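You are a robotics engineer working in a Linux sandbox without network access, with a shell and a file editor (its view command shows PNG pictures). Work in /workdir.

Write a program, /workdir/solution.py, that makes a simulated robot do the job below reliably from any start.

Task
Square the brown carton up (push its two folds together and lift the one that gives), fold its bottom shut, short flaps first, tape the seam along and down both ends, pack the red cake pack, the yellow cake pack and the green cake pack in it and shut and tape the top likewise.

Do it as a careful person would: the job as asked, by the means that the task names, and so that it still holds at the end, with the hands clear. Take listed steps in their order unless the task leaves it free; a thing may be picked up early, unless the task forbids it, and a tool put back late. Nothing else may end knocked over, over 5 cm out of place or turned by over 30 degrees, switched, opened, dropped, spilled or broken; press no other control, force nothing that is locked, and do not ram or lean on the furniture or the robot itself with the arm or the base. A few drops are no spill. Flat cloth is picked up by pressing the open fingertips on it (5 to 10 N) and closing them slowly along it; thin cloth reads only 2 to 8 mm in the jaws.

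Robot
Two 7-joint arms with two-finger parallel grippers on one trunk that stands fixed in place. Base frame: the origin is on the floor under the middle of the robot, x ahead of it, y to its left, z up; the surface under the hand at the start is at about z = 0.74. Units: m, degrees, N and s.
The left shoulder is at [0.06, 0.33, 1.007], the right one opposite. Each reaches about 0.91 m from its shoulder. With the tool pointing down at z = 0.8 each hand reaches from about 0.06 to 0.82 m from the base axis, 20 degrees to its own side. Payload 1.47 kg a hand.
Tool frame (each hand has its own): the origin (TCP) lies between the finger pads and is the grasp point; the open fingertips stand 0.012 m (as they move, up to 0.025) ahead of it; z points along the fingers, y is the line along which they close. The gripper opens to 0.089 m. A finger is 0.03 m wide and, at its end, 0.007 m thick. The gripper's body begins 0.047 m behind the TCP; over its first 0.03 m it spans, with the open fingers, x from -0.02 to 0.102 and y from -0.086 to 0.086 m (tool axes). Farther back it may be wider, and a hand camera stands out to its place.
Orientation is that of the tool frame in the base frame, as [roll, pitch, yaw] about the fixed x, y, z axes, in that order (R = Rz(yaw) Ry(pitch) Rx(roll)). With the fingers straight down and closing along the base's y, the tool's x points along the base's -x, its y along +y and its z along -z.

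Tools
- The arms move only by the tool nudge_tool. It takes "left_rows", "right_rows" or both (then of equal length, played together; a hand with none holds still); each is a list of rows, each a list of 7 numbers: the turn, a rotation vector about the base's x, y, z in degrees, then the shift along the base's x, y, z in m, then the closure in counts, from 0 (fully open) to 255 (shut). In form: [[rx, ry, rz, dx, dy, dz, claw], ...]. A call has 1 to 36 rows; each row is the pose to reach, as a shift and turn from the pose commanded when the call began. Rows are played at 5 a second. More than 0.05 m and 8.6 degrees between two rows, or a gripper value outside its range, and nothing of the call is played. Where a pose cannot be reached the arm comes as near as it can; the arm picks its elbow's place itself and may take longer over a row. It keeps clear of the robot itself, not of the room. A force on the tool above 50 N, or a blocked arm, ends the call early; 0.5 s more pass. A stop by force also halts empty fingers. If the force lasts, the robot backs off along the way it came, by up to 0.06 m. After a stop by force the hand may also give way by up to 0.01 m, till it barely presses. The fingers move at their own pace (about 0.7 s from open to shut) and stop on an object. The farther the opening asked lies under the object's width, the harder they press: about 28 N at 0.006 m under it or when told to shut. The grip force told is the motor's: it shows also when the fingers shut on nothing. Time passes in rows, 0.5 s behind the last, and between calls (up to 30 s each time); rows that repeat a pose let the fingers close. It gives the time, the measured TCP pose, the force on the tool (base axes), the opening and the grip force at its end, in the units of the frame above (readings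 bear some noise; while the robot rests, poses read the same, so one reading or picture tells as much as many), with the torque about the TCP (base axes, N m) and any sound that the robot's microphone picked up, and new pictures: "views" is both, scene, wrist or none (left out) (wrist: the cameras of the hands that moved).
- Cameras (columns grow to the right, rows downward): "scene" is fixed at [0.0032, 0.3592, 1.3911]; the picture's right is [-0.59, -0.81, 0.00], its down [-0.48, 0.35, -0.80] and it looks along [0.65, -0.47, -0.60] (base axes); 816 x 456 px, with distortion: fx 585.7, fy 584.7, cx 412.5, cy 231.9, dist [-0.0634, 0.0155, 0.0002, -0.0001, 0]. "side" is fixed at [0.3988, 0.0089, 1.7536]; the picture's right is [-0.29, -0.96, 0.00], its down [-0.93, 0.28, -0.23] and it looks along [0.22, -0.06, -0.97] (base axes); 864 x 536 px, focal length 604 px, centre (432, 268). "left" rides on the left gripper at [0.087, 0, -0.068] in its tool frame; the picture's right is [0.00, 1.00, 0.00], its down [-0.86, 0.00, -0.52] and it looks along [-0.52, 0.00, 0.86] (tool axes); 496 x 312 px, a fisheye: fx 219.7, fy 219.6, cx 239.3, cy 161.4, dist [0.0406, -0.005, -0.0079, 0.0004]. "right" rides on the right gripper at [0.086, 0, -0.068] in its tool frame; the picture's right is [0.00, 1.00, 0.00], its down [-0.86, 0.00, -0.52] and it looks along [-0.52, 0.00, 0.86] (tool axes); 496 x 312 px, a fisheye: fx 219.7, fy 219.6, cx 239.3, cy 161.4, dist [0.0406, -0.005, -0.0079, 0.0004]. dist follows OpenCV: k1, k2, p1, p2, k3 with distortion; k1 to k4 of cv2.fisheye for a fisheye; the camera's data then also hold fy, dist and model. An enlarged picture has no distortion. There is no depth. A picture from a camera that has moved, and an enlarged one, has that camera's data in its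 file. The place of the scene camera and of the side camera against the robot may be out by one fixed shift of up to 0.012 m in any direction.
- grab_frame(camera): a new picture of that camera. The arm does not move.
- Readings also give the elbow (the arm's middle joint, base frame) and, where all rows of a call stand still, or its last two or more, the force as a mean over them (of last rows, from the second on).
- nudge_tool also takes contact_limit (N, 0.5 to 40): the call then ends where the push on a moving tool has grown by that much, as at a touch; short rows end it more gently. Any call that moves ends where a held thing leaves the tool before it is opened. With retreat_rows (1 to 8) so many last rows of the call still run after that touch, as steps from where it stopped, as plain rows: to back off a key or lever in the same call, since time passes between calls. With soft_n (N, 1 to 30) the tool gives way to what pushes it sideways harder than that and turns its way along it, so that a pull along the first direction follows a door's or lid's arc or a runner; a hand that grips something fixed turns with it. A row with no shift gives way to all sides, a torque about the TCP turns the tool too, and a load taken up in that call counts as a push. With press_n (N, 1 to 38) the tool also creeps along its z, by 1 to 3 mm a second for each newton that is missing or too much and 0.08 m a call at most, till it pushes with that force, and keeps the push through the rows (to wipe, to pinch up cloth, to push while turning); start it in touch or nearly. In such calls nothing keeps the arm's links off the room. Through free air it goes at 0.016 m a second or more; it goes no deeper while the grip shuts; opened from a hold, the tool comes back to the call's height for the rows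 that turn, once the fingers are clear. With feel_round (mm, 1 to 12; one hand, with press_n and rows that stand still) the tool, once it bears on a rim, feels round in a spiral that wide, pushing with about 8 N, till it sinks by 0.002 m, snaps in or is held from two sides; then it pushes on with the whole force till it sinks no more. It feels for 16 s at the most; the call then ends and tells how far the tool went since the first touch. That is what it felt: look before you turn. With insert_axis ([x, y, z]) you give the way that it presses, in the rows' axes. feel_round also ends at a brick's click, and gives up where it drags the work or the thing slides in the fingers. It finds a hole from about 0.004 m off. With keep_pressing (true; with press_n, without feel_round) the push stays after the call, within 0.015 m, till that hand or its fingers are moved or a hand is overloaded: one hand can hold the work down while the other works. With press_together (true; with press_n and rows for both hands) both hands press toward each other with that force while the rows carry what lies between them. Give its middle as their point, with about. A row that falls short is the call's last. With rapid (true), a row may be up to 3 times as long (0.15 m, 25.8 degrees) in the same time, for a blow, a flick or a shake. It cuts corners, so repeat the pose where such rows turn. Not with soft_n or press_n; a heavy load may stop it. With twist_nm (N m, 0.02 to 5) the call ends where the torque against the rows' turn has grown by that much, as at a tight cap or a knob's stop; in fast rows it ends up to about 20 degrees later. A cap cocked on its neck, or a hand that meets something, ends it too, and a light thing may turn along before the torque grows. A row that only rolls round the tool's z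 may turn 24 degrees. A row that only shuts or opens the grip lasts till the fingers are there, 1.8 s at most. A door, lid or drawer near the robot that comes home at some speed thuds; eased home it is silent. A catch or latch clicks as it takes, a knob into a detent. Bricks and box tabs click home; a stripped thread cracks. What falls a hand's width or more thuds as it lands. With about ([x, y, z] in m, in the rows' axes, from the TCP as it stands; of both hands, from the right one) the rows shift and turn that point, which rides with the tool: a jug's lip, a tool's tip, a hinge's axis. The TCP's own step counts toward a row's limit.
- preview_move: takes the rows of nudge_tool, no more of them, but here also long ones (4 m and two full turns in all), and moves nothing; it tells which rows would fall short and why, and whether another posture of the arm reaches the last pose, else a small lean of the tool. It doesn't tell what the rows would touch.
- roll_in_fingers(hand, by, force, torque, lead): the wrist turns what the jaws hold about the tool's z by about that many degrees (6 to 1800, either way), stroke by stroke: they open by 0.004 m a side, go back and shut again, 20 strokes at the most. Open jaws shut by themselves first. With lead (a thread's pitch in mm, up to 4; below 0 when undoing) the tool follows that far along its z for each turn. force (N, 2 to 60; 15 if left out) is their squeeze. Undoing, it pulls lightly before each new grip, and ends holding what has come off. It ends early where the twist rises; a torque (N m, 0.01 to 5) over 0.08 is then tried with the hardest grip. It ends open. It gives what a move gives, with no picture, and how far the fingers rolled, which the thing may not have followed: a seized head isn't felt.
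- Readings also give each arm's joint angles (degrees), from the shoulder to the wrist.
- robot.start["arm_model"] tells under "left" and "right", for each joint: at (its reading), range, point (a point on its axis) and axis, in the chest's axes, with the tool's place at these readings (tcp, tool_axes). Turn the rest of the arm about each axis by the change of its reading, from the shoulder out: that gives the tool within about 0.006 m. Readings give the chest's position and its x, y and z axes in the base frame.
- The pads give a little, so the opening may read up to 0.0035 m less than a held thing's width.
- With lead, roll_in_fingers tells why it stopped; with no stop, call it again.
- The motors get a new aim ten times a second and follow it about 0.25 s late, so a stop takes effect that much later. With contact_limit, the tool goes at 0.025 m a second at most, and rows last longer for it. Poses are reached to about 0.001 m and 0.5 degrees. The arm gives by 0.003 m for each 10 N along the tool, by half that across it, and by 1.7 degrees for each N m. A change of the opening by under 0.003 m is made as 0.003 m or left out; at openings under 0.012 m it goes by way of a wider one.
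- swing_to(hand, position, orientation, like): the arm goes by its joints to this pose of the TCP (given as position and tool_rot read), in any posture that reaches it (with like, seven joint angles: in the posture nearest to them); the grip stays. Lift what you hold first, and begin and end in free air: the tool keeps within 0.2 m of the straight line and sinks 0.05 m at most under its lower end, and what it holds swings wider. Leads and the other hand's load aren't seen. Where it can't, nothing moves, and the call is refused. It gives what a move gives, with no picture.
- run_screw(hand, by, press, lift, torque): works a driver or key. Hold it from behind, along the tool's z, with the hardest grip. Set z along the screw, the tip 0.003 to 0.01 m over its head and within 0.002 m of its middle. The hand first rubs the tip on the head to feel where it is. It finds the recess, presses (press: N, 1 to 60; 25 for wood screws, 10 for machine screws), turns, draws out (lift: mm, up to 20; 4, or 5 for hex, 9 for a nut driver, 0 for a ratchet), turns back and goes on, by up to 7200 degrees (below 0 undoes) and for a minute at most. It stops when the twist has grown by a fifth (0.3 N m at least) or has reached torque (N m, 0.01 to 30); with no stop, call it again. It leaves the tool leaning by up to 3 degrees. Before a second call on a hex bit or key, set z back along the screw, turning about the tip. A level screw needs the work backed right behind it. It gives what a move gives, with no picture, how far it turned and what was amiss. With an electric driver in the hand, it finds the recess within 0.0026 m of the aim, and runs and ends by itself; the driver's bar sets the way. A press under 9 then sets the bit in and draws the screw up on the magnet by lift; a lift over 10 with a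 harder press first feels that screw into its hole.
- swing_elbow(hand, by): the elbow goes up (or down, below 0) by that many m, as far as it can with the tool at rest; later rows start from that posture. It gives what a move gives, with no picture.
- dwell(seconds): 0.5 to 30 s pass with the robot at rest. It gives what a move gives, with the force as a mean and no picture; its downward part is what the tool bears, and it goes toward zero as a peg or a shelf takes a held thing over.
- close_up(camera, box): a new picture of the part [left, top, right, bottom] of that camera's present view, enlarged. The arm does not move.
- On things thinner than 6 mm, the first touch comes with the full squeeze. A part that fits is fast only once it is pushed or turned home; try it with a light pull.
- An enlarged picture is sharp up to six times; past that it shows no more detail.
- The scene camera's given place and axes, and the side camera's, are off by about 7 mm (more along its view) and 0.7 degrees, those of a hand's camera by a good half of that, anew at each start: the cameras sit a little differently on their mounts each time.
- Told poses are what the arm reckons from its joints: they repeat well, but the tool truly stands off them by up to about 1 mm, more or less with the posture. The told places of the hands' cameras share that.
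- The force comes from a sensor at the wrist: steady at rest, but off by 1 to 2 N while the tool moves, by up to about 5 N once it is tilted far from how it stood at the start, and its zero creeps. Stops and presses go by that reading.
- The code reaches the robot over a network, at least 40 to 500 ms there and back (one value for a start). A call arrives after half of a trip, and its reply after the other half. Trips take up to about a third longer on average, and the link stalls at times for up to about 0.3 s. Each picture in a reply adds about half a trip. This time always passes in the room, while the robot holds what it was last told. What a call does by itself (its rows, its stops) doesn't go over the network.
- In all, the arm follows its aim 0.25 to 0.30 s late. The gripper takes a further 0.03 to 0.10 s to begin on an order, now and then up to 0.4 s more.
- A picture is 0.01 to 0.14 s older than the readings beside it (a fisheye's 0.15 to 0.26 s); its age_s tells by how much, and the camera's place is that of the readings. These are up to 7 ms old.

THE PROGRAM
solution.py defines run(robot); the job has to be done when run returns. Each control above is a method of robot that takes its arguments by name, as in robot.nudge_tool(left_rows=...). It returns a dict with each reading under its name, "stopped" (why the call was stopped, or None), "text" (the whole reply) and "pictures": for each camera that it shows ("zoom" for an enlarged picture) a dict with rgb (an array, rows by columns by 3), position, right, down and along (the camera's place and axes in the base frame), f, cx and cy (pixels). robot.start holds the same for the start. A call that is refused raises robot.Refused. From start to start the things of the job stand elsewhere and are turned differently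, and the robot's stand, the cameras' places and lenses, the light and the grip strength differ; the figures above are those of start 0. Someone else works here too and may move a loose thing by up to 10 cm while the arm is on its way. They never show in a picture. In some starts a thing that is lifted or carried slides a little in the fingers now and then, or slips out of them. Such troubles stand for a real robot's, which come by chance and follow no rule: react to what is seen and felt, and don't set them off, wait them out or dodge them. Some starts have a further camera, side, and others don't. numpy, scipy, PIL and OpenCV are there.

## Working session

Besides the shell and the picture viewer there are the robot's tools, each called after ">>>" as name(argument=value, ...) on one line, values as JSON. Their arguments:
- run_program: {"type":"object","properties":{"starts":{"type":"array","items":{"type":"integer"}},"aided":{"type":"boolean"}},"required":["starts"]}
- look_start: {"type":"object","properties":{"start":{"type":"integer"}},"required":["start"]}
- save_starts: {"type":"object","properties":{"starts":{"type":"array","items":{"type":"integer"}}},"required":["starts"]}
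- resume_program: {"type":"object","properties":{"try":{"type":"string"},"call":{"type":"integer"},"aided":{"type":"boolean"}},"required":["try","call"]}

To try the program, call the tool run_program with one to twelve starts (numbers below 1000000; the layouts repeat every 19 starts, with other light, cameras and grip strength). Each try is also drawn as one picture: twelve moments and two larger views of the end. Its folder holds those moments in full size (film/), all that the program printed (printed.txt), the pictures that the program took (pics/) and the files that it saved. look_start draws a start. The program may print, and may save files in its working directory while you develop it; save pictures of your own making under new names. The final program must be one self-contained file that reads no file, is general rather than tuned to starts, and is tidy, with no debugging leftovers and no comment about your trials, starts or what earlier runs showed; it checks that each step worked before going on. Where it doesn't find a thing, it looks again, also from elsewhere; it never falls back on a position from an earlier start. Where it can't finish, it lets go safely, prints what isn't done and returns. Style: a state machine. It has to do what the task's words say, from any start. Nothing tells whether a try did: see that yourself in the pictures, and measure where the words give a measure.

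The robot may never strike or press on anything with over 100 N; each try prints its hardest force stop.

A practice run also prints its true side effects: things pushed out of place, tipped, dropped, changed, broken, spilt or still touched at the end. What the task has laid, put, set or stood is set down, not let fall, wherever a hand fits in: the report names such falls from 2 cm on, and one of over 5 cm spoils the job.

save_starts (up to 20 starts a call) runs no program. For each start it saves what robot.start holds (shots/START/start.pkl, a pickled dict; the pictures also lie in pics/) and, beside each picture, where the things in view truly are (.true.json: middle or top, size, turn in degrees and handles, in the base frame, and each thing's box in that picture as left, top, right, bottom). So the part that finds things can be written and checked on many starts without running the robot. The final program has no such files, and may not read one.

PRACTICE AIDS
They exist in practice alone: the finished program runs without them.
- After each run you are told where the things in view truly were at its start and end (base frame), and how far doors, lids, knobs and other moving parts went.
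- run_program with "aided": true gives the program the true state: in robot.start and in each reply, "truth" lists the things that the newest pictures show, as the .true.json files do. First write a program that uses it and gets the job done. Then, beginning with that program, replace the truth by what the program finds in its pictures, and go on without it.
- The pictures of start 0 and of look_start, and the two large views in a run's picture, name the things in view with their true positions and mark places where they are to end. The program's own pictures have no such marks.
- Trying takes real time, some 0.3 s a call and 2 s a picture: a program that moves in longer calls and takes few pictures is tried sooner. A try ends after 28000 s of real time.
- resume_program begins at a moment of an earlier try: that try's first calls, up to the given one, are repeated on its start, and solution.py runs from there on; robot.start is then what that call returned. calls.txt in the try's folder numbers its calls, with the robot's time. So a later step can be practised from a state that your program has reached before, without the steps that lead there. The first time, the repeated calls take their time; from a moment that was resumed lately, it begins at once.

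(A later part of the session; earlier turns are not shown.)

```bash
cd /workdir && cat dev/f_eyes.py
```

```text
# ---------------------------------------------------------------------------------------------- eyes

class Camera:
    """What is learnt about a hand's camera: how it sits on its mount, and how it shows the table's colour."""
    spread = np.array([0.007] * 3 + [0.004] * 3)

    def __init__(self):
        self.numbers = np.zeros(6)
        self.table_tint = np.array([-0.32, -0.13])


class View:
    """A fisheye picture, its colours sorted into kinds, and the part of it that the robot does not hide."""

    def __init__(self, picture, camera, balls):
        self.camera, self.picture = camera, picture
        self.told_axes = np.column_stack([picture['right'], picture['down'], picture['along']])
        self.focal = np.array([picture['f'], picture['fy']])
        self.middle = np.array([picture['cx'], picture['cy']])
        self.rgb = picture['rgb'].astype(np.float32)
        self.free = self.unhidden(balls)
        self.kinds = self.sort_colours()

    def pose(self):
        twist, shift = np.split(self.camera.numbers, 2)
        return self.picture['position'] + self.told_axes @ shift, self.told_axes @ Rotation.from_rotvec(twist).as_matrix()

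    def bend(self, angle):
        return angle * np.polyval([*self.picture['dist'][::-1], 1], angle * angle)

    def pixels(self, points):
        origin, axes = self.pose()
        d = (points - origin) @ axes
        off = np.hypot(d[..., 0], d[..., 1]) + 1e-12
        angle = np.minimum(np.arctan2(off, d[..., 2]), 1.4)
        return d[..., :2] * (self.bend(angle) / off)[..., None] * self.focal + self.middle

    def read(self, image, points):
        """The image's values where these points show; 0 outside it."""
        uv = self.pixels(points).reshape(-1, 2).astype(np.float32)
        count = len(uv)
        uv = np.resize(uv, (count // 1024 + 1, 1024, 2))
        values = cv2.remap(image, uv, None, cv2.INTER_LINEAR).reshape(-1, *image.shape[2:])[:count]
        return values.reshape(points.shape[:-1] + image.shape[2:])

    def unhidden(self, balls):
        rows, columns = self.rgb.shape[:2]
        grid = (np.stack(np.meshgrid(np.arange(0.5, columns, 2), np.arange(0.5, rows, 2)), -1) - self.middle) / self.focal
        off = np.linalg.norm(grid, axis=-1, keepdims=True) + 1e-9
        angles = np.linspace(0, 1.4, 100)
        angle = np.interp(off, self.bend(angles), angles)
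        origin, axes = self.pose()
        rays = np.concatenate([grid / off * np.sin(angle), np.cos(angle)], -1) @ axes.T
        free = angle[..., 0] < 1.06
        for *centre, radius in balls:
            to = centre - origin
            if to @ to > (radius + 0.012) ** 2:
                free &= rays @ to < np.sqrt(to @ to - (radius + 0.006) ** 2)
        free = cv2.resize(free.astype(np.float32), (columns, rows), interpolation=cv2.INTER_NEAREST)
        free[:2] = free[-2:] = free[:, :2] = free[:, -2:] = 0
        return free

    def sort_colours(self):
        """Maps from 0 to 1, from red and blue against green, taken relative to the table top."""
        smooth = cv2.GaussianBlur(self.rgb, (0, 0), 0.8) + 8
        tint = np.log(smooth[..., [0, 2]] / smooth[..., 1:2])
        for reach in (0.17, 0.08):
            top = (np.abs(tint - self.camera.table_tint).max(-1) < reach) & (smooth[..., 1] > 45) & (self.free > 0)
            if top.mean() > 0.04:
                self.camera.table_tint = np.median(tint[top], axis=0)
        red, blue = np.moveaxis(tint - self.camera.table_tint, -1, 0)

        def above(value, low, high):
            return np.clip((value - low) / (high - low), 0, 1).astype(np.float32)

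        def around(at_red, at_blue, wide_red, wide_blue):
            return 1 - above(np.hypot((red - at_red) / wide_red, (blue - at_blue) / wide_blue), 0.6, 1.4)

        lit = above(smooth.max(-1), 22, 34)
        table, card = around(0.02, 0, 0.17, 0.10) * lit, around(0.48, -0.17, 0.20, 0.15) * lit
        warm = above(red, 0.2, 0.36) * above(-blue, 0, 0.1)
        return {'table': table, 'card': card, 'carton': warm * (1 - above(red - blue, 1.5, 1.8)) * lit,
                'tape': above(red, 0.5, 0.6) * above(-blue, 0.3, 0.45),
                'pack': (1 - table) * (1 - card),
                'white': around(0.32, 0.08, 0.15, 0.13) * above(smooth[..., 1], 60, 90),
                'blue': above(blue - red / 2, 0.15, 0.35) * above(blue, 0.1, 0.25) * lit,
                'red': above(red + blue / 2, 0.55, 0.8),
                'yellow': above(-blue - red, 0, 0.2) * above(red, 0.2, 0.35),
                'green': above(-blue - red / 2, 0.08, 0.22) * (1 - above(red, 0.1, 0.25))}


    def grain(self, sights):
        """The size of a pixel at the ends of these lines of sight, but no finer than the models are."""
        return np.maximum(np.linalg.norm(sights, axis=1) / self.focal[0], 0.0012)

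    def edges(self, kind, points, outward, reach):
        """How far outward from each point that kind of colour ends, whether it does, and whether it could show."""
        steps = np.arange(-reach - 4, reach + 5)
        pixel = self.grain(points - self.pose()[0])
        lines = points[:, None] + steps[:, None] * (outward * pixel[:, None])[:, None]
        colour, free = self.read(self.kinds[kind], lines), self.read(self.free, lines) > 0.99
        windows = np.lib.stride_tricks.sliding_window_view
        drop = windows(colour, 9, 1) @ np.array([1, 2, 2, 1, 0, -1, -2, -2, -1]) / 6 * windows(free, 9, 1).all(-1)
        best = (drop * (1 - 0.3 * np.abs(steps[4:-4]) / reach)).argmax(1)
        each = np.arange(len(points))
        rgb = windows(self.read(self.rgb, lines), 7, 1)[each, best + 1]
        inner, outer = rgb[..., 0], rgb[..., -1]
        share = np.einsum('nck,nc->nk', rgb[..., 1:-1] - outer[..., None], inner - outer)
        share = np.clip(share / (((inner - outer) ** 2).sum(1, keepdims=True) + 1e-6), 0, 1)
        place = best - reach - 2.5 + share.sum(1)
        return place * pixel, drop[each, best] > 0.35, free[:, reach:reach + 9].all(1)


class Plan:
    """Views laid together as maps from above."""
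    CELL = 0.005
    XS, YS = np.arange(0.1, 1.25, CELL), np.arange(-0.95, 0.75, CELL)

    def __init__(self, views):
        self.views, self.maps = views, {}

    def map(self, kind, height):
        """How much each place at this height shows in that kind of colour; a fifth where no view shows it."""
        if (kind, height) not in self.maps:
            points = np.stack(np.broadcast_arrays(self.XS[:, None], self.YS, TABLE + height), -1)
            sums = sum(v.read(np.dstack([v.kinds[kind] * v.free, v.free]), points) for v in self.views)
            self.maps[kind, height] = (sums[..., 0] + 0.01) / (sums[..., 1] + 0.05)
        return self.maps[kind, height]

    def table(self):
        """The outline of the table top."""
        top = cv2.morphologyEx((self.map('table', 0) > 0.6).astype(np.uint8), cv2.MORPH_OPEN, np.ones((5, 5)))
        _, labels, stats, _ = cv2.connectedComponentsWithStats(top)
        rows, columns = np.nonzero(top * (stats[labels, cv2.CC_STAT_AREA] > 0.03 * top.sum()))
        return cv2.convexHull(np.column_stack([self.XS[rows], self.YS[columns]]).astype(np.float32))[:, 0].astype(float)

    def candidates(self, thing, table, reach, count=3):
        """Places and yaws on the table, within reach of where the thing was, at which its pattern fits best."""
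        places = np.stack(np.broadcast_arrays(self.XS[:, None], self.YS), -1)
        on_table = (inside(places, table) > 0.015) & (np.linalg.norm(places - thing.numbers[:2], axis=-1) < reach)
        cells = int(max(np.abs(patch[2]).max() for patch in thing.pattern()) * 1.25 / self.CELL) + 1
        x, y = np.mgrid[-cells:cells + 1, -cells:cells + 1] * self.CELL
        scores = np.zeros((len(thing.yaws), *on_table.shape), np.float32)
        for score, yaw in zip(scores, thing.yaws):
            u, v = x * cos(yaw) + y * sin(yaw), y * cos(yaw) - x * sin(yaw)
            for kind, height, (u0, u1, v0, v1), weight in thing.pattern():
                patch = (u0 < u) & (u < u1) & (v0 < v) & (v < v1)
                score += weight * cv2.filter2D(self.map(kind, height), -1, patch / patch.sum())
        scores *= on_table
        found = []
        for _ in range(count):
            k, i, j = np.unravel_index(scores.argmax(), scores.shape)
            found.append((scores[k, i, j], [self.XS[i], self.YS[j], thing.yaws[k]]))
            scores[np.abs(wrap(thing.yaws - thing.yaws[k], thing.period)) < 25, max(i - 5, 0):i + 6, max(j - 5, 0):j + 6] = 0
        return [place for score, place in found if score > 0.7 * found[0][0]]


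class Thing:
    """A model made of boxes, each with its kind of colour. Its numbers begin with x, y and yaw."""
    spread = np.array([0.05, 0.05, 20])
    yaws, period = np.arange(-180, 0, 6), 180

    def __init__(self, *numbers):
        self.numbers = np.array(numbers, float)
        self.quality = self.seen = 0
        self.kinds = np.array([kind for kind, _ in self.parts()])
        self.marks = np.array([[i, axis, *np.insert(signs, axis, (2 * k + 1) / count - 1)]
                               for i, (kind, b) in enumerate(self.parts()) if kind
                               for axis, count in enumerate(np.rint(b[:, 4] / 0.006).astype(int))
                               for signs in itertools.product((-1.0, 1.0), repeat=2) for k in range(count)])

    def parts(self):
        """Kinds of colour and boxes, in its own frame. A box without a kind only hides what is behind it."""
        raise NotImplementedError

    def pattern(self):
        """What it shows from above: kinds of colour, heights, rectangles in its own frame, and weights."""
        raise NotImplementedError

    def pose(self):
        return turn(Z, self.numbers[2]), np.array([*self.numbers[:2], TABLE])

    def boxes(self):
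        return placed([b for _, b in self.parts()], *self.pose())

    def bulk(self):
        """The boxes to keep clear of."""
        return self.boxes()

    def middle(self):
        return self.boxes()[0, :, 3]

    def found(self):
        return self.quality > 0.55 and self.seen >= 25

    def mark_points(self, boxes, which):
        """Places along the boxes' edges, and the directions of those edges."""
        marks = self.marks[which]
        b = boxes[marks[:, 0].astype(int)]
        return (b[:, :, 3] + np.einsum('nij,nj->ni', b[:, :, :3], marks[:, 2:] * b[:, :, 4]),
                b[np.arange(len(b)), :, marks[:, 1].astype(int)])

    def sight(self, view, others, reach):
        """Which marks lie on an outline found in the view, the planes through the camera in which it was found,
        and how many marks should show."""
        boxes, (eye, axes) = self.boxes(), view.pose()
        chosen, planes, due = [np.zeros(0, int)], [np.zeros((0, 3))], 0
        for kind in sorted(set(self.kinds) - {''}):
            which = np.flatnonzero(self.kinds[self.marks[:, 0].astype(int)] == kind)
            points, along = self.mark_points(boxes, which)
            across = np.cross(along, unit(points - eye))
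            slanted, across = np.linalg.norm(across, axis=1) > 0.3, unit(across + 1e-9)
            hits = np.isfinite([first_hit(eye, unit(points + s * across - eye), boxes[self.kinds == kind])
                                for s in (-0.006, -0.0015, 0.0015, 0.006)])
            side = (np.array([1, 1, -1, -1]) @ hits / 2).astype(int) * slanted
            which, points, along, outward = (a[side != 0] for a in (which, points, along, across * side[:, None]))
            hiding = [*others, *boxes[self.kinds != kind]]
            clear = np.all([first_hit(eye, unit(points + s * outward - eye), hiding) > np.linalg.norm(points - eye, axis=1) - 0.006
                            for s in (-0.004, 0.004)], axis=0)
            if clear.any():
                offset, found, shows = view.edges(kind, points, outward, reach)
                chosen.append(which[found & clear])
                planes.append((unit(np.cross(along, points + offset[:, None] * outward - eye)) @ axes)[found & clear])
                due += (shows & clear).sum()
        return np.concatenate(chosen), np.concatenate(planes), due


def adjust(things, views, others, reaches=(20, 12, 6, 3, 3), cameras=()):
    """Change the numbers of the things, and of the cameras, till the outlines lie on the edges in the views."""
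    owners = [*things, *cameras]
    first, spread = (np.concatenate([getattr(o, name) for o in owners]) for name in ('numbers', 'spread'))
    cuts = np.cumsum([len(o.numbers) for o in owners])[:-1]

    def misses(change):
        for owner, numbers in zip(owners, np.split(first + change * spread, cuts)):
            owner.numbers = numbers
        poses, found = [v.pose() for v in views], []
        for thing, sights in zip(things, sightings):
            boxes, parts = thing.boxes(), []
            for view, (eye, axes), (which, planes, _) in zip(views, poses, sights):
                lines = thing.mark_points(boxes, which)[0] - eye
                parts.append((lines @ axes * planes).sum(1) / view.grain(lines))
            found.append(np.concatenate(parts))
        return found

    change, one = np.zeros(len(first)), np.eye(len(first))
    for reach in reaches:
        sightings = [[t.sight(v, [*others, *(b for u in things if u is not t for b in u.boxes())], reach) for v in views]
                     for t in things]
        miss = np.concatenate(misses(change))
        slope = np.array([np.concatenate(misses(change + 0.01 * e)) - miss for e in one]) / 0.01
        step = 0 * change
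        for scale in (1, 0.5, 0.3, 0.2, 0.2):
            weighted = slope * 0.5 / (1 + ((miss + step @ slope) / (scale * reach)) ** 2)
            step = np.linalg.solve(weighted @ slope.T + one, -weighted @ miss - change)
        change = change + step
        left = misses(change)
    for thing, sights, miss in zip(things, sightings, left):
        thing.seen = sum(due for _, _, due in sights)
        thing.quality = (np.abs(miss) < 1.5).sum() / (thing.seen + 5)


def locate(thing, views, others, table, reach=9.0):
    """Fit the thing where it was, and wherever else within reach of there it seems to be; the best fit stays."""
    was, fits = thing.numbers, []
    for x, y, yaw in [was[:3], *Plan(views).candidates(thing, table, reach)]:
        thing.numbers = np.array([x, y, was[2] + wrap(yaw - was[2], thing.period), *was[3:]])
        adjust([thing], views, others)
        fits.append((thing.quality, thing.seen, thing.numbers))
    thing.quality, thing.seen, thing.numbers = max(fits, key=lambda fit: fit[0] ** 2 * fit[1] ** 0.5)


class Pack(Thing):
    def __init__(self, colour, *numbers):
        self.colour, self.size, self.floor = colour, PACK, 0.0
        super().__init__(*numbers)

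    def parts(self):
        return [('pack', box([0, 0, self.floor + self.size[2] / 2], EYE, self.size))]

    def pattern(self):
        (u, v), top = self.size[:2] / 2, self.floor + self.size[2]
        return [(self.colour, top, (-u, u, -v, v), 1), (self.colour, self.floor, (-u, u, -v, v), 0.5),
                ('pack', top, (-u, u, -v, v), 0.5), (self.colour, top, (-u - 0.03, u + 0.03, -v - 0.03, v + 0.03), -0.5)]


class Gun(Thing):
    """The tape gun on its side: x runs along the handle toward the roller, z along the roll's axle."""
    yaws, period = np.arange(-180, 180, 6), 360
    ROLLER, ROLLER_RADIUS = np.array([0.140, -0.049, 0.029]), 0.014
    BALLS = np.array([(0.033, 0.01, 0.029, 0.056), (0.14, -0.049, 0.042, 0.016), (0.14, -0.049, 0.016, 0.016),
                      (0.105, -0.03, 0.029, 0.028), (-0.14, -0.0175, 0.029, 0.018), (-0.11, -0.0175, 0.029, 0.018)])

    def parts(self):
        return [('blue', box([-0.0915, -0.0175, 0.029], EYE, [0.123, 0.022, 0.028])),
                *(('blue', b) for b in disc([0.033, 0.01, 0.053], 0.0365, 0.002)),
                *(('tape', b) for b in disc([0.033, 0.01, 0.029], 0.0525, 0.048)),
                ('', box([0.115, -0.042, 0.027], EYE, [0.078, 0.042, 0.05]))]

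    def pattern(self):
        return [('blue', 0.04, (-0.15, -0.03, -0.029, -0.006), 1), ('blue', 0.053, (0.005, 0.061, -0.018, 0.038), 1),
                ('tape', 0.053, (-0.02, 0.086, -0.043, 0.063), 1)]

    def bulk(self):
        return placed([self.parts()[0][1], box([0.067, 0, 0.029], EYE, [0.174, 0.125, 0.058])], *self.pose())


class HeldGun(Gun):
    """The gun in the jaws, its handle backed by the palm. Its numbers: how far it has slid along its own x and z,
    and pivoted."""
    spread = np.array([0.01, 0.003, 6])

    def __init__(self):
        super().__init__(0, 0, 0)
        self.hand = None

    def grip(self):
        """The tool's axes and place in the gun's frame."""
        along, up, pivot = self.numbers
        return frame([sin(48 + pivot), 0, -cos(48 + pivot)], X), np.array([-0.075 + along, -0.0175, 0.03 + up])

    def pose(self):
        R, p = self.grip()
        return self.hand.R @ R.T, self.hand.p - self.hand.R @ R.T @ p

    def hand_for(self, axes, origin, claw=255):
        """The pose of the hand that gives the gun this pose."""
        R, p = self.grip()
        return Pose(origin + axes @ p, axes @ R, claw)

    def balls(self):
        R, p = self.grip()
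        return np.column_stack([(self.BALLS[:, :3] - p) @ R, self.BALLS[:, 3]])


class Leaflet(Thing):
    """A leaning board; its origin is the middle of its lower edge."""
    period = 360

    def parts(self):
        slope = turn(X, 63)
        return [('white', box(slope @ [0, 0.1485, -0.001], slope, [0.42, 0.297, 0.002])),
                ('', box([0, 0.165, 0.125], EYE, [0.40, 0.055, 0.25]))]

    def pattern(self):
        return [('white', 0, (-0.2, 0.2, 0, 0.03), 1), ('white', 0, (-0.2, 0.2, -0.03, 0), -1),
                ('table', 0, (-0.2, 0.2, 0, 0.05), -0.5), ('white', 0, (-0.27, -0.22, 0, 0.03), -0.6),
                ('white', 0, (0.22, 0.27, 0, 0.03), -0.6)]


class Carton(Thing):
    """The carton, lying or standing. Its own x runs along its length, its own y toward its far or upper end.

    Its numbers: x and y of its middle when square, yaw, the angle between its walls, and how far the left, right, near
    and far flaps of that end are folded in. The flaps of the other end are open or shut."""

    def __init__(self, standing, other_end_shut, x, y, yaw, squareness=90, flaps=(0, 0, 0, 0), give=(3, 3)):
        self.standing, self.other_end_shut = standing, other_end_shut
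        self.spread = np.array([0.05, 0.05, 20, give[0], *np.broadcast_to(give[1], 4)])
        super().__init__(x, y, yaw, squareness, *flaps)

    def pose(self):
        height = LONG_HINGE + (BOARD / 2 if self.other_end_shut else FLAP) if self.standing else WIDTH / 2 + BOARD
        return turn(Z, self.numbers[2]) @ turn(X, 90 * self.standing), np.array([*self.numbers[:2], TABLE + height])

    def parts(self):
        return [('carton', b) for b in self.boards(self.numbers[4:])]

    def middle(self):
        return self.boxes()[:4, :, 3].mean(0)

    def level_axes(self):
        """Along it from left to right, and across it from near to far."""
        return heading(self.numbers[2]), heading(self.numbers[2] + 90)

    def folded(self, short, near=None, far=None):
        """Its boxes with the flaps at these angles; the long ones stay as they are unless given."""
        long = [self.numbers[6 + k] if angle is None else angle for k, angle in enumerate((near, far))]
        return placed(self.boards([short, short, *long]), *self.pose())

    def hinge(self, flap):
        """The middle of a flap's hinge, and the way inward from it."""
        b = self.folded(0, 0, 0)[8 + flap]
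        return b[:, 3] - FLAP / 2 * b[:, 1], b[:, 2]

    def boards(self, flaps):
        """Four walls, four flaps of the other end, and four flaps at these angles."""
        side = np.array([cos(self.numbers[3]), 0, sin(self.numbers[3])])
        middle, walls, shut, folded = (side - Z) * WIDTH / 2, [], [], []
        for at, along, angle in zip((-X * LENGTH, X * LENGTH, side * WIDTH, -side * WIDTH), (-side, side, -X, X), flaps):
            short = abs(at[0]) == LENGTH
            width, hinge = (WIDTH, SHORT_HINGE) if short else (LENGTH, LONG_HINGE)
            axes = np.column_stack([along, Y, np.cross(along, Y)])
            centre = middle + at / 2 - axes[:, 2] * BOARD / 2
            walls.append(box(centre, axes, [width + BOARD, 2 * hinge + BOARD, BOARD]))
            for end, fold, found in ((-1, 90 * self.other_end_shut, shut), (1, angle, folded)):
                tilted = axes @ turn(X, end * fold)
                found.append(box(centre + end * (hinge * Y + FLAP / 2 * tilted[:, 1]), tilted, [width - 0.006 * short, FLAP, BOARD]))
        return walls + shut + folded

    def pattern(self):
        u, v, shear = LENGTH / 2, LONG_HINGE + FLAP, WIDTH * cos(self.numbers[3])
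        if self.standing:
            return [('card', h, (-u, u, -WIDTH / 2, WIDTH / 2), 1) for h in (0, self.pose()[1][2] - TABLE + LONG_HINGE)]
        near = -LONG_HINGE if self.other_end_shut else -v
        return [('card', 0.003, (-u, u, near, v), 1),
                ('card', 0.006 + WIDTH * sin(self.numbers[3]), (shear - u, shear + u, near, v), 1),
                ('card', 0.003, (-u - 0.03, u + max(shear, 0) + 0.03, near - 0.03, v + 0.03), -0.5)]
```

```bash
cd /workdir && sed -n 1,380p dev/f_job.py
```

```text
# ---------------------------------------------------------------------------------------------- the job

def flap_pose(carton, flap, angle, R, claw, face=1, aside=0.0):
    """The pose with the fingertips on a flap's outer face (1) or inner face (-1), when it is folded in by that angle."""
    hinge, inward = carton.hinge(flap)
    up, normal = Z * cos(angle) + inward * sin(angle), face * (Z * sin(angle) - inward * cos(angle))
    return tips_on(hinge + aside * carton.level_axes()[0] + 0.062 * up + normal * BOARD / 2, normal, R, claw)


def footprints(places, length, width):
    """Points all over a rectangle (from and to, along its own x and y), for each place x, y, yaw of it."""
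    u, v = (a.ravel() for a in np.meshgrid(np.linspace(*length, 7), np.linspace(*width, 5)))
    x, y, yaw = np.asarray(places, float).T[..., None]
    return np.stack([x + u * cos(yaw) - v * sin(yaw), y + u * sin(yaw) + v * cos(yaw), TABLE + 0.01 + 0 * (x + u)], -1)


def shortfall(margin, wanted):
    return np.maximum(wanted - margin, 0)


class Job:
    """The state machine. Each state does one step, checks it, and names the next state."""
    TRIES = 4
    SLAB = box([0.5, 0, TABLE / 2], EYE, [1.6, 2.4, TABLE])

    def __init__(self, robot):
        self.hands = Hands(robot)
        self.cameras = {h: Camera() for h in HANDS}
        self.carton = Carton(False, False, 0, 0, -90, 2, give=(0, 0))
        self.packs = [Pack(colour, 0, 0, -90) for colour in PACKS]
        self.gun, self.leaflet, self.table = Gun(0, 0, 0), Leaflet(0, 0, -90), None
        self.held, self.slots, self.count = None, [], collections.Counter()

    def run(self, state='survey'):
        troubles = collections.Counter()
        while state != 'done':
            try:
                state = getattr(self, state)()
            except Trouble as trouble:
                print(f'{state}: {trouble}')
                raise

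    # ------------------------------------------------------------------------------------------ looking

    def loose(self):
        return [self.carton, *self.packs, *([] if self.held else [self.gun])]

    def others(self, *but):
        """The boxes of all that stands on the table."""
        return [b for thing in (*self.loose(), self.leaflet) if thing not in but and thing.numbers[0] for b in thing.bulk()]

    def room(self, *but):
        return [self.SLAB, *self.others(*but)]

    def watch(self, hand, target, bearings=(90, 120, 150), away=0.38, tilts=(10, 20)):
        """Bring a hand's camera to look at a point. Bearings count from ahead round the hand's own side."""
        def make(round_by, tilt):
            out = heading(round_by if hand == 'left' else -round_by)
            R = frame(lean(out, tilt), out)
            return [Pose(target - R @ [0.087 - away * sin(19), 0, away * cos(19) - 0.068], R, 0)]

        rival = [self.hands.balls(HANDS[hand == 'left'])]
        way = self.hands.plan(hand, itertools.product(bearings, tilts), make, self.room(), beside=rival)
        self.hands.travel(hand, way, self.room())

    def views(self, *hands):
        self.hands.wait(0.5)
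        balls = np.vstack([self.hands.balls(h) for h in HANDS])
        return [View(self.hands.call('grab_frame', camera=h)['pictures'][h], self.cameras[h], balls) for h in hands]

    def update(self, views, things, reach=0.15):
        """Fit these things anew; one that isn't found keeps its place."""
        for thing in things:
            was = thing.numbers
            locate(thing, views, self.others(thing), self.table, reach)
            if not thing.found():
                thing.numbers = was

    def look(self, thing, hands=HANDS, bearings=(90, 120, 150)):
        """Find where a thing is now, if need be from other sides, and note where the other things in view are."""
        for round_by, away, reach in ((bearings, 0.38, 0.15), ((40, 60, 175), 0.44, 9.0), ((100, 135), 0.52, 9.0)):
            for hand in hands:
                self.watch(hand, thing.middle(), round_by, away)
            views = self.views(*hands)
            self.update(views, [t for t in self.loose() if t is not thing])
            self.update(views, [thing], reach)
            if thing.found():
                return views
        raise Trouble(f'the {type(thing).__name__.lower()} is not to be seen')

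    def confirm(self, thing, *hands):
        """Make sure that a thing is still where it was when the hands set out."""
        was = thing.numbers
        self.update(self.views(*hands), [thing])
        moved = np.hypot(*(thing.numbers - was)[:2]) > 0.012 or abs(thing.numbers[2] - was[2]) > 6
        require(not moved and (thing.seen < 25 or thing.quality > 0.35), f'the {type(thing).__name__.lower()} has moved')
        thing.numbers = was

    def survey(self):
        """Look over the table from all sides, find the things, and learn how the cameras sit on the hands."""
        views, further = self.views(*HANDS), 0.08 * self.count['survey']
        self.count['survey'] += 1
        for bearings, left, right in (((80, 100), 0.12, -0.3), ((10, 30), 0.05, -0.35), ((-80, -100), 0.2, -0.5)):
            for hand, y in zip(HANDS, (left, right)):
                self.watch(hand, np.array([0.55 + further * (bearings[0] != 10), y, TABLE]), bearings, 0.45, (0, 8))
            views += self.views(*HANDS)
        self.table = Plan(views).table()
        for thing in (*self.loose(), self.leaflet):
            locate(thing, views, self.others(thing), self.table)
        adjust(self.loose(), views, self.leaflet.bulk(), (8, 5, 3, 3), list(self.cameras.values()))
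        adjust([self.leaflet], views, self.others(self.leaflet))
        require(all(thing.found() for thing in self.loose()), 'not all things are found')
        return 'make_room'

    # ------------------------------------------------------------------------------------------ making room

    def reach(self, hand, points):
        return np.linalg.norm((points - self.hands.arms[hand].shoulder)[..., :2], axis=-1)

    def work_spot(self, pack_weight=10):
        """Where the carton is to stand: near to both shoulders, turned so that the gun can run along its seam."""
        places = np.array(list(itertools.product(np.arange(0.4, 0.72, 0.01), np.arange(-0.32, 0, 0.01), (-60, -70))))
        base, around = (footprints(places, length, width) for length, width in (((-0.11, 0.11), (-0.085, 0.085)),
                                                                               ((-0.15, 0.15), (-0.13, 0.13))))
        cost = (np.hypot(places[:, 0] - 0.46, 0.7 * (places[:, 1] + 0.14)) + 0.001 * np.abs(places[:, 2] + 60)
                + 20 * shortfall(inside(base, self.table).min(1), 0.012)
                + 5 * shortfall(distance(around, self.others(self.carton, *self.packs)).min(1), 0.05)
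                + pack_weight * shortfall(distance(around, [p.bulk()[0] for p in self.packs]).min(1), 0.015))
        return places[cost.argmin()]

    def drag(self, hand, thing, point, goal, force, claw):
        """Set the fingertips on a point of a thing and slide it to a new x, y and yaw."""
        hands, origin = self.hands, thing.pose()[1] * [1, 1, 0]

        def make(facing, tilt):
            R, poses = frame(lean(heading(facing), tilt), heading(facing)), []
            for f, z in ((0, 0.07), (0, 0.006), (0.33, 0), (0.67, 0), (1, 0), (1, 0.07)):
                spin = turn(Z, f * (goal[2] - thing.numbers[2]))
                at = origin + f * ([*goal[:2], 0] - origin) + spin @ (point - origin)
                poses.append(tips_on(at + z * Z, Z, spin @ R, claw))
            return poses

        way = hands.plan(hand, itertools.product(range(0, 360, 30), (0, -15, 15, -30, 30, -45, 45)), make, self.room(thing),
                         beside=[hands.balls(HANDS[hand == 'left'])] * 6)
        hands.travel(hand, way, self.room())
        self.confirm(thing, hand)
        hands.move(0.08, **{hand: way.poses[1:2]})
        down = (hands.press(hand, -Z, force, hands.force(hand)) - 0.006) * -Z
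        hands.move(0.07, **{hand: [shifted(pose, down) for pose in way.poses[2:5]]})
        hands.move(0.1, **{hand: way.poses[5:]})
        thing.numbers = np.array([*goal, *thing.numbers[3:]])

    def slide_pack(self, pack, amiss):
        """Slide a pack to the nearest free place at which nothing is amiss with the points of its footprint."""
        shifts = np.array(list(itertools.product(np.arange(-0.26, 0.2, 0.01), np.arange(-0.15, 0.26, 0.01), [0])))
        half, others = pack.size[:2] / 2, self.others(pack)
        bodies = [footprints(pack.numbers + f * shifts, (-half[0], half[0]), (-half[1], half[1])) for f in (0.2, 0.4, 0.6, 0.8, 1)]
        gaps = np.array([distance(body, others).min(1) for body in bodies])
        cost = (np.linalg.norm(shifts, axis=1) + 6 * amiss(bodies[-1]) + 5 * shortfall(gaps.min(0), 0.008)
                + 3 * shortfall(gaps[-1], 0.03) + 20 * shortfall(inside(bodies[-1], self.table).min(1), 0.02))
        top = pack.middle() + Z * pack.size[2] / 2
        hand = 'left' if self.reach('left', top) < self.reach('right', top) + 0.12 else 'right'
        self.count['slides'] += 1
        self.drag(hand, pack, top, pack.numbers + shifts[cost.argmin()], 3.5, 200)
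        self.look(pack, [hand])

    def make_room(self):
        """Clear the packs off the spot where the carton is to stand."""
        x, y, yaw = self.work_spot(pack_weight=1)
        zone = [box([x, y, TABLE], turn(Z, yaw), [0.30, 0.26, 0.1])]
        in_way = [pack for pack in self.packs if distance(corners(pack.bulk()), zone).min() < 0.005]
        if not in_way or self.count['slides'] >= 3:
            return 'bring_carton'
        self.slide_pack(in_way[0], lambda body: shortfall(distance(body, zone).min(1), 0.03))
        return 'make_room'

    def bring_carton(self):
        """Slide the flat carton to where both hands can get at its folds."""
        carton, spot = self.carton, self.work_spot()
        now = carton.numbers[:3]
        places = np.array([now, *itertools.product(np.arange(0.38, 0.68, 0.015), np.arange(-0.26, 0.05, 0.015), range(-110, -64, 5))])
        sheet, folds = footprints(places, (-0.105, 0.265), (-0.127, 0.127)), footprints(places, (-0.15, 0.32), (-0.04, 0.04))
        halfway = footprints((places + now) / 2, (-0.105, 0.265), (-0.127, 0.127))
        others = self.others(carton)
        cost = (0.3 * np.linalg.norm(places[:, :2] - spot[:2], axis=1) + 0.001 * np.abs(places[:, 2] + 85)
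                + 5 * shortfall(inside(folds, self.table).min(1), 0.01) + 3 * shortfall(inside(sheet, self.table).min(1), -0.03)
                + 3 * shortfall(0.58 - self.reach('left', folds[:, 14]), 0) + 3 * shortfall(0.58 - self.reach('right', folds[:, 20]), 0)
                + 3 * shortfall(distance(sheet, others).min(1), 0.015) + 3 * shortfall(distance(folds, others).min(1), 0.015)
                + 2 * shortfall(distance(halfway, others).min(1), 0.004))
        if cost[0] < cost.min() + 0.04 or self.count['drags'] >= 3:
            return 'square'
        self.count['drags'] += 1
        self.watch('left', np.array([0.5, 0.2, TABLE]))
        self.drag('right', carton, carton.middle() * [1, 1, 0] + (TABLE + 0.012) * Z, places[cost.argmin()], 6, 0)
        self.look(carton)
        return 'bring_carton'

    # ------------------------------------------------------------------------------------------ squaring up

    def lying_point(self, x, z):
        """A point over the middle line of the lying carton's lower wall."""
        return np.array([*self.carton.numbers[:2], TABLE + z]) + x * self.carton.level_axes()[0]

    def sheared(self, angle):
        return Carton(False, False, *self.carton.numbers[:3], angle).boxes()

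    def top_wall_pose(self, R, angle, height, x=-0.03):
        """The pose with the fingertips this high over the upper wall, when the side walls stand at that angle."""
        return tips_on(self.lying_point(x + WIDTH * cos(angle), 2 * BOARD + WIDTH * sin(angle) + height), Z, R, 140)

    def shear(self, R, begin, end, seconds, x=-0.03):
        """With the left fingertips on the upper wall, draw it over till the side walls stand at an angle, and back."""
        hands = self.hands
        depth = hands.aim['left'].p[2] - self.top_wall_pose(R, begin, 0).p[2]

        def arc(first, last):
            return [shifted(self.top_wall_pose(R, a, 0, x), depth * np.array([cos(a), cos(a), sin(a)]) * (self.carton.level_axes()[0] + Z))
                    for a in np.linspace(first, last, 10)]

        hands.move(0.08, left=arc(begin, end))
        hands.wait(seconds)
        hands.move(0.08, left=arc(end, 95 if end > 90 else 85))
        hands.shift('left', 0.05 * Z, 0.05)

    def square(self):
        """Push the two folds together and lift the one that gives, then draw the walls over so that they stay up."""
        hands, (along, _) = self.hands, self.carton.level_axes()
        angles = range(15, 91, 5)

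        def at_fold(hand, angle, inward=None, height=0.0):
            inward = np.interp(angle, [10, 20, 30, 45, 60], [1, 0.8, 0.55, 0.25, 0.15]) if inward is None else inward
            if hand == 'left':
                R = frame(lean(-along, np.interp(angle, [55, 90], [7, 22])), -along)
                return edge_at(self.lying_point(-LENGTH / 2 + 0.013 * inward, np.interp(angle, [55, 90], [0.002, 0.0105]) + height), R, -1, 140)
            R = frame(lean(along, np.interp(angle, [10, 45, 90], [12, 20, 25])), -along)
            return edge_at(self.lying_point(LENGTH / 2 + WIDTH * cos(angle) - 0.01 * inward, 0.002 + WIDTH * sin(angle) + height), R, 1, 140)

        on_top = frame(lean(-along, 33), -along)
        over = [shifted(at_fold('left', 90), -0.03 * along + 0.02 * Z), shifted(self.top_wall_pose(on_top, 93, 0.03), -0.13 * along),
                self.top_wall_pose(on_top, 93, 0.03), self.top_wall_pose(on_top, 93, 0.005)]
        ways = {}
        for hand, then in (('left', over + [self.top_wall_pose(on_top, 135, 0)]), ('right', [])):
            poses = [at_fold(hand, 0, -0.7, 0.09), at_fold(hand, 0, -0.7, 0.01), *(at_fold(hand, a) for a in angles[::5]), *then]
            ways[hand] = hands.plan(hand, [()], lambda: poses, self.room(self.carton), seeds=80)
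        for hand in HANDS:
            hands.travel(hand, ways[hand], self.room())
        self.confirm(self.carton, *HANDS)
        hands.move(0.1, **{h: ways[h].poses[1:2] for h in HANDS})
        for hand in HANDS:
            require(hands.shift(hand, -0.02 * Z, 0.01, touch=3), 'the table is not felt beside the fold')
        left, right = (shifted(hands.aim[h], z * Z) for h, z in zip(HANDS, (0.0003, 0.003)))
        zero = hands.force('right')
        hands.move(0.02, left=[shifted(left, s * along) for s in (0, 0.009, 0.015, 0.024)],
                   right=[shifted(right, z * Z - s * along) for s, z in ((0, 0), (0.007, 0), (0.011, 0), (0.018, 0.02))])
        require(hands.push('right', -along, zero) > 2, 'the folds are not felt between the hands')
        hands.move(0.08, **{h: [at_fold(h, a) for a in angles] for h in HANDS})
        hands.move(0.12, left=over[:1])
        zero = hands.force('left')
        hands.move(0.12, left=over[1:])
        hands.press('left', -Z, 4, hands.force('left'))
        hands.move(0.1, right=[shifted(hands.aim['right'], s * along + z * Z) for s, z in ((0.005, 0.005), (0.01, 0.01), (0.11, 0.09))])
        self.shear(on_top, 93, 133, 4)
        self.carton = Carton(False, False, *self.carton.numbers[:3], 82, give=(20, 2))
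        return 'true_up'

    def true_up(self):
        """Draw the walls over, one way or the other, till they rest at right angles."""
        hands, carton = self.hands, self.carton
        self.look(carton)
        angle, (along, _) = carton.numbers[3], carton.level_axes()
        if abs(angle - 90) < 2.5 + 0.7 * self.count['shears']:
            return 'turn_over'
        self.count['shears'] += 1
        end, x = (135, -0.03) if angle < 90 else (62, 0.03)

        def make(facing, tilt):
            out = turn(Z, facing) @ -along
            R = frame(lean(out, tilt), out)
            return [self.top_wall_pose(R, a, z, x) for a, z in ((angle, 0.05), (angle, 0.005), (90, 0), (end, 0))]

        way = hands.plan('left', itertools.product((0, -25, 25, 50), (20, 33, 45)), make, self.room(carton),
                         [self.sheared(a) for a in (angle, angle, 90, end)], [hands.balls('right')] * 4)
        hands.travel('left', way, self.room())
        self.confirm(carton, 'left')
        hands.move(0.08, left=way.poses[1:2])
        hands.press('left', -Z, 4, hands.force('left'))
        self.shear(way.poses[0].R, angle, end, min(3 * self.count['shears'] ** 2, 30) if end > 90 else 1, x)
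        carton.numbers[3] = 90
        return 'true_up'

    # ------------------------------------------------------------------------------------------ turning over

    def roll(self, after):
        """Take the carton between both hands by its end walls, tip its top away by a quarter turn, and set it down."""
        hands, carton = self.hands, self.carton
        along, boxes, begin, end = carton.level_axes()[0], carton.boxes(), carton.middle(), after.middle()

        def stage(f, z):
            return np.array([*(begin + f * (end - begin))[:2], z]), turn(Z, f * (after.numbers[2] - carton.numbers[2])) @ turn(along, -90 * f)

        high = TABLE + 0.175
        stages = [(stage(0, begin[2]), gap) for gap in (0.045, 0.012, -0.005)] + [(stage(0, begin[2] + 0.02), -0.005)]
        stages += [(stage(f, np.interp(f, [0, 0.3, 0.7, 1], [begin[2] + 0.02, high, high, end[2] + 0.025])), -0.005)
                   for f in (0.1, 0.2, 0.3, 0.5, 0.7, 0.8, 0.9, 1)]
        stages += [(stage(1, end[2] + z), gap) for z, gap in ((0.008, -0.005), (-0.001, -0.005), (-0.001, 0.012), (0.01, 0.045))]
        near = [placed(boxes, spin, at - spin @ begin) for (at, spin), _ in stages]
        ways = {}
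        for hand, out in zip(HANDS, (-along, along)):
            def make(raised, begun, side):
                up = turn(along, begun) @ Z
                R = frame(-out * cos(raised) - up * sin(raised), side * up)
                grip = edge_at(out * (LENGTH / 2 + BOARD) + 0.008 * up, R, side, 85)
                return [Pose(at + spin @ (grip.p + gap * out), spin @ R, 85) for (at, spin), gap in stages]

            ways[hand] = hands.plan(hand, itertools.product((25, 35, 45, 55), (15, 30, 45, 60, 75), (-1, 1)), make, self.room(carton), near)
        for hand in HANDS:
            hands.travel(hand, ways[hand], self.room())
        self.confirm(carton, *HANDS)

        def both(speed, part):
            hands.move(speed, **{h: ways[h].poses[part] for h in HANDS})

        both(0.1, slice(1, 2))
        zeros = {h: hands.force(h) for h in HANDS}
        both(0.03, slice(2, 3))
        require(hands.push('left', along, zeros['left']) + hands.push('right', -along, zeros['right']) > 5, 'the carton is not felt between the hands')
        both(0.09, slice(3, -3))
        both(0.02, slice(-3, -2))
        both(0.03, slice(-2, -1))
        self.carton = after
        both(0.1, slice(-1, None))

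    def turn_over(self):
        """A quarter turn: first to stand bottom up, then to lie on its side again, and at last to stand upright."""
        carton, (x, y, yaw) = self.carton, self.work_spot()
        if carton.standing:
            self.roll(Carton(False, False, x, y, yaw - 15, carton.numbers[3], (90,) * 4, give=(2, 2)))
            self.look(self.carton)
            return 'turn_over'
        taped = carton.numbers[4] > 45
        self.roll(Carton(True, taped, x, y, yaw, 180 - carton.numbers[3]))
        return 'spread_flaps' if taped else 'fold_short'

    # ------------------------------------------------------------------------------------------ flaps

    def expect(self, flaps, give):
        """Note the angles at which the flaps should be now, and by how much they may be off."""
        self.carton = Carton(True, self.carton.other_end_shut, *self.carton.numbers[:4], flaps, (2, give))

    def fold_short(self):
        """Push both short flaps in at once, well past level, so that they stay low."""
        hands, carton = self.hands, self.carton
        self.look(carton)
        along, across = carton.level_axes()
        first, deepest = min(carton.numbers[4:6].min(), 0) - 18, 117 if carton.other_end_shut else 124
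        divide = box(carton.middle(), turn(Z, carton.numbers[2]), [0.002, 0.6, 1.2])
        ways, paths = {}, {}
        for hand, flap, out in zip(HANDS, (LEFT, RIGHT), (-along, along)):
            def path(angles, early, late, nearer, facing):
                return [flap_pose(carton, flap, a, frame(lean(out, np.interp(a, [60, 130], [early, late]), -across, nearer),
                                                         turn(Z, facing) @ out), 225) for a in angles]

            angles = (first, 0, 30, 60, 90, deepest)
            ways[hand] = hands.plan(hand, itertools.product((20, 35), (10, 20, 30), (0, 15, 30), (0, -40, 40, -80, 80)),
                                    lambda *option: path(angles, *option), self.room(carton),
                                    [[*carton.folded(a + 8), divide] for a in angles])
            paths[hand] = path(np.linspace(first, deepest, 15), *ways[hand].option)
        for hand in HANDS:
            hands.travel(hand, ways[hand], self.room())
        self.confirm(carton, *HANDS)
        zeros = {h: hands.force(h) for h in HANDS}
        hands.move(0.08, **paths)
        hands.wait(6)
        felt = [np.linalg.norm(hands.force(h) - zeros[h]) for h in HANDS]
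        hands.move(0.1, **{h: [*paths[h][-2:5:-1], shifted(paths[h][6], 0.07 * Z)] for h in HANDS})
        self.expect((65, 65, *carton.numbers[6:]), (8, 8, 4, 4))
        require(min(felt) > 1.2, 'a short flap was not felt')
        return 'fold_long'
```

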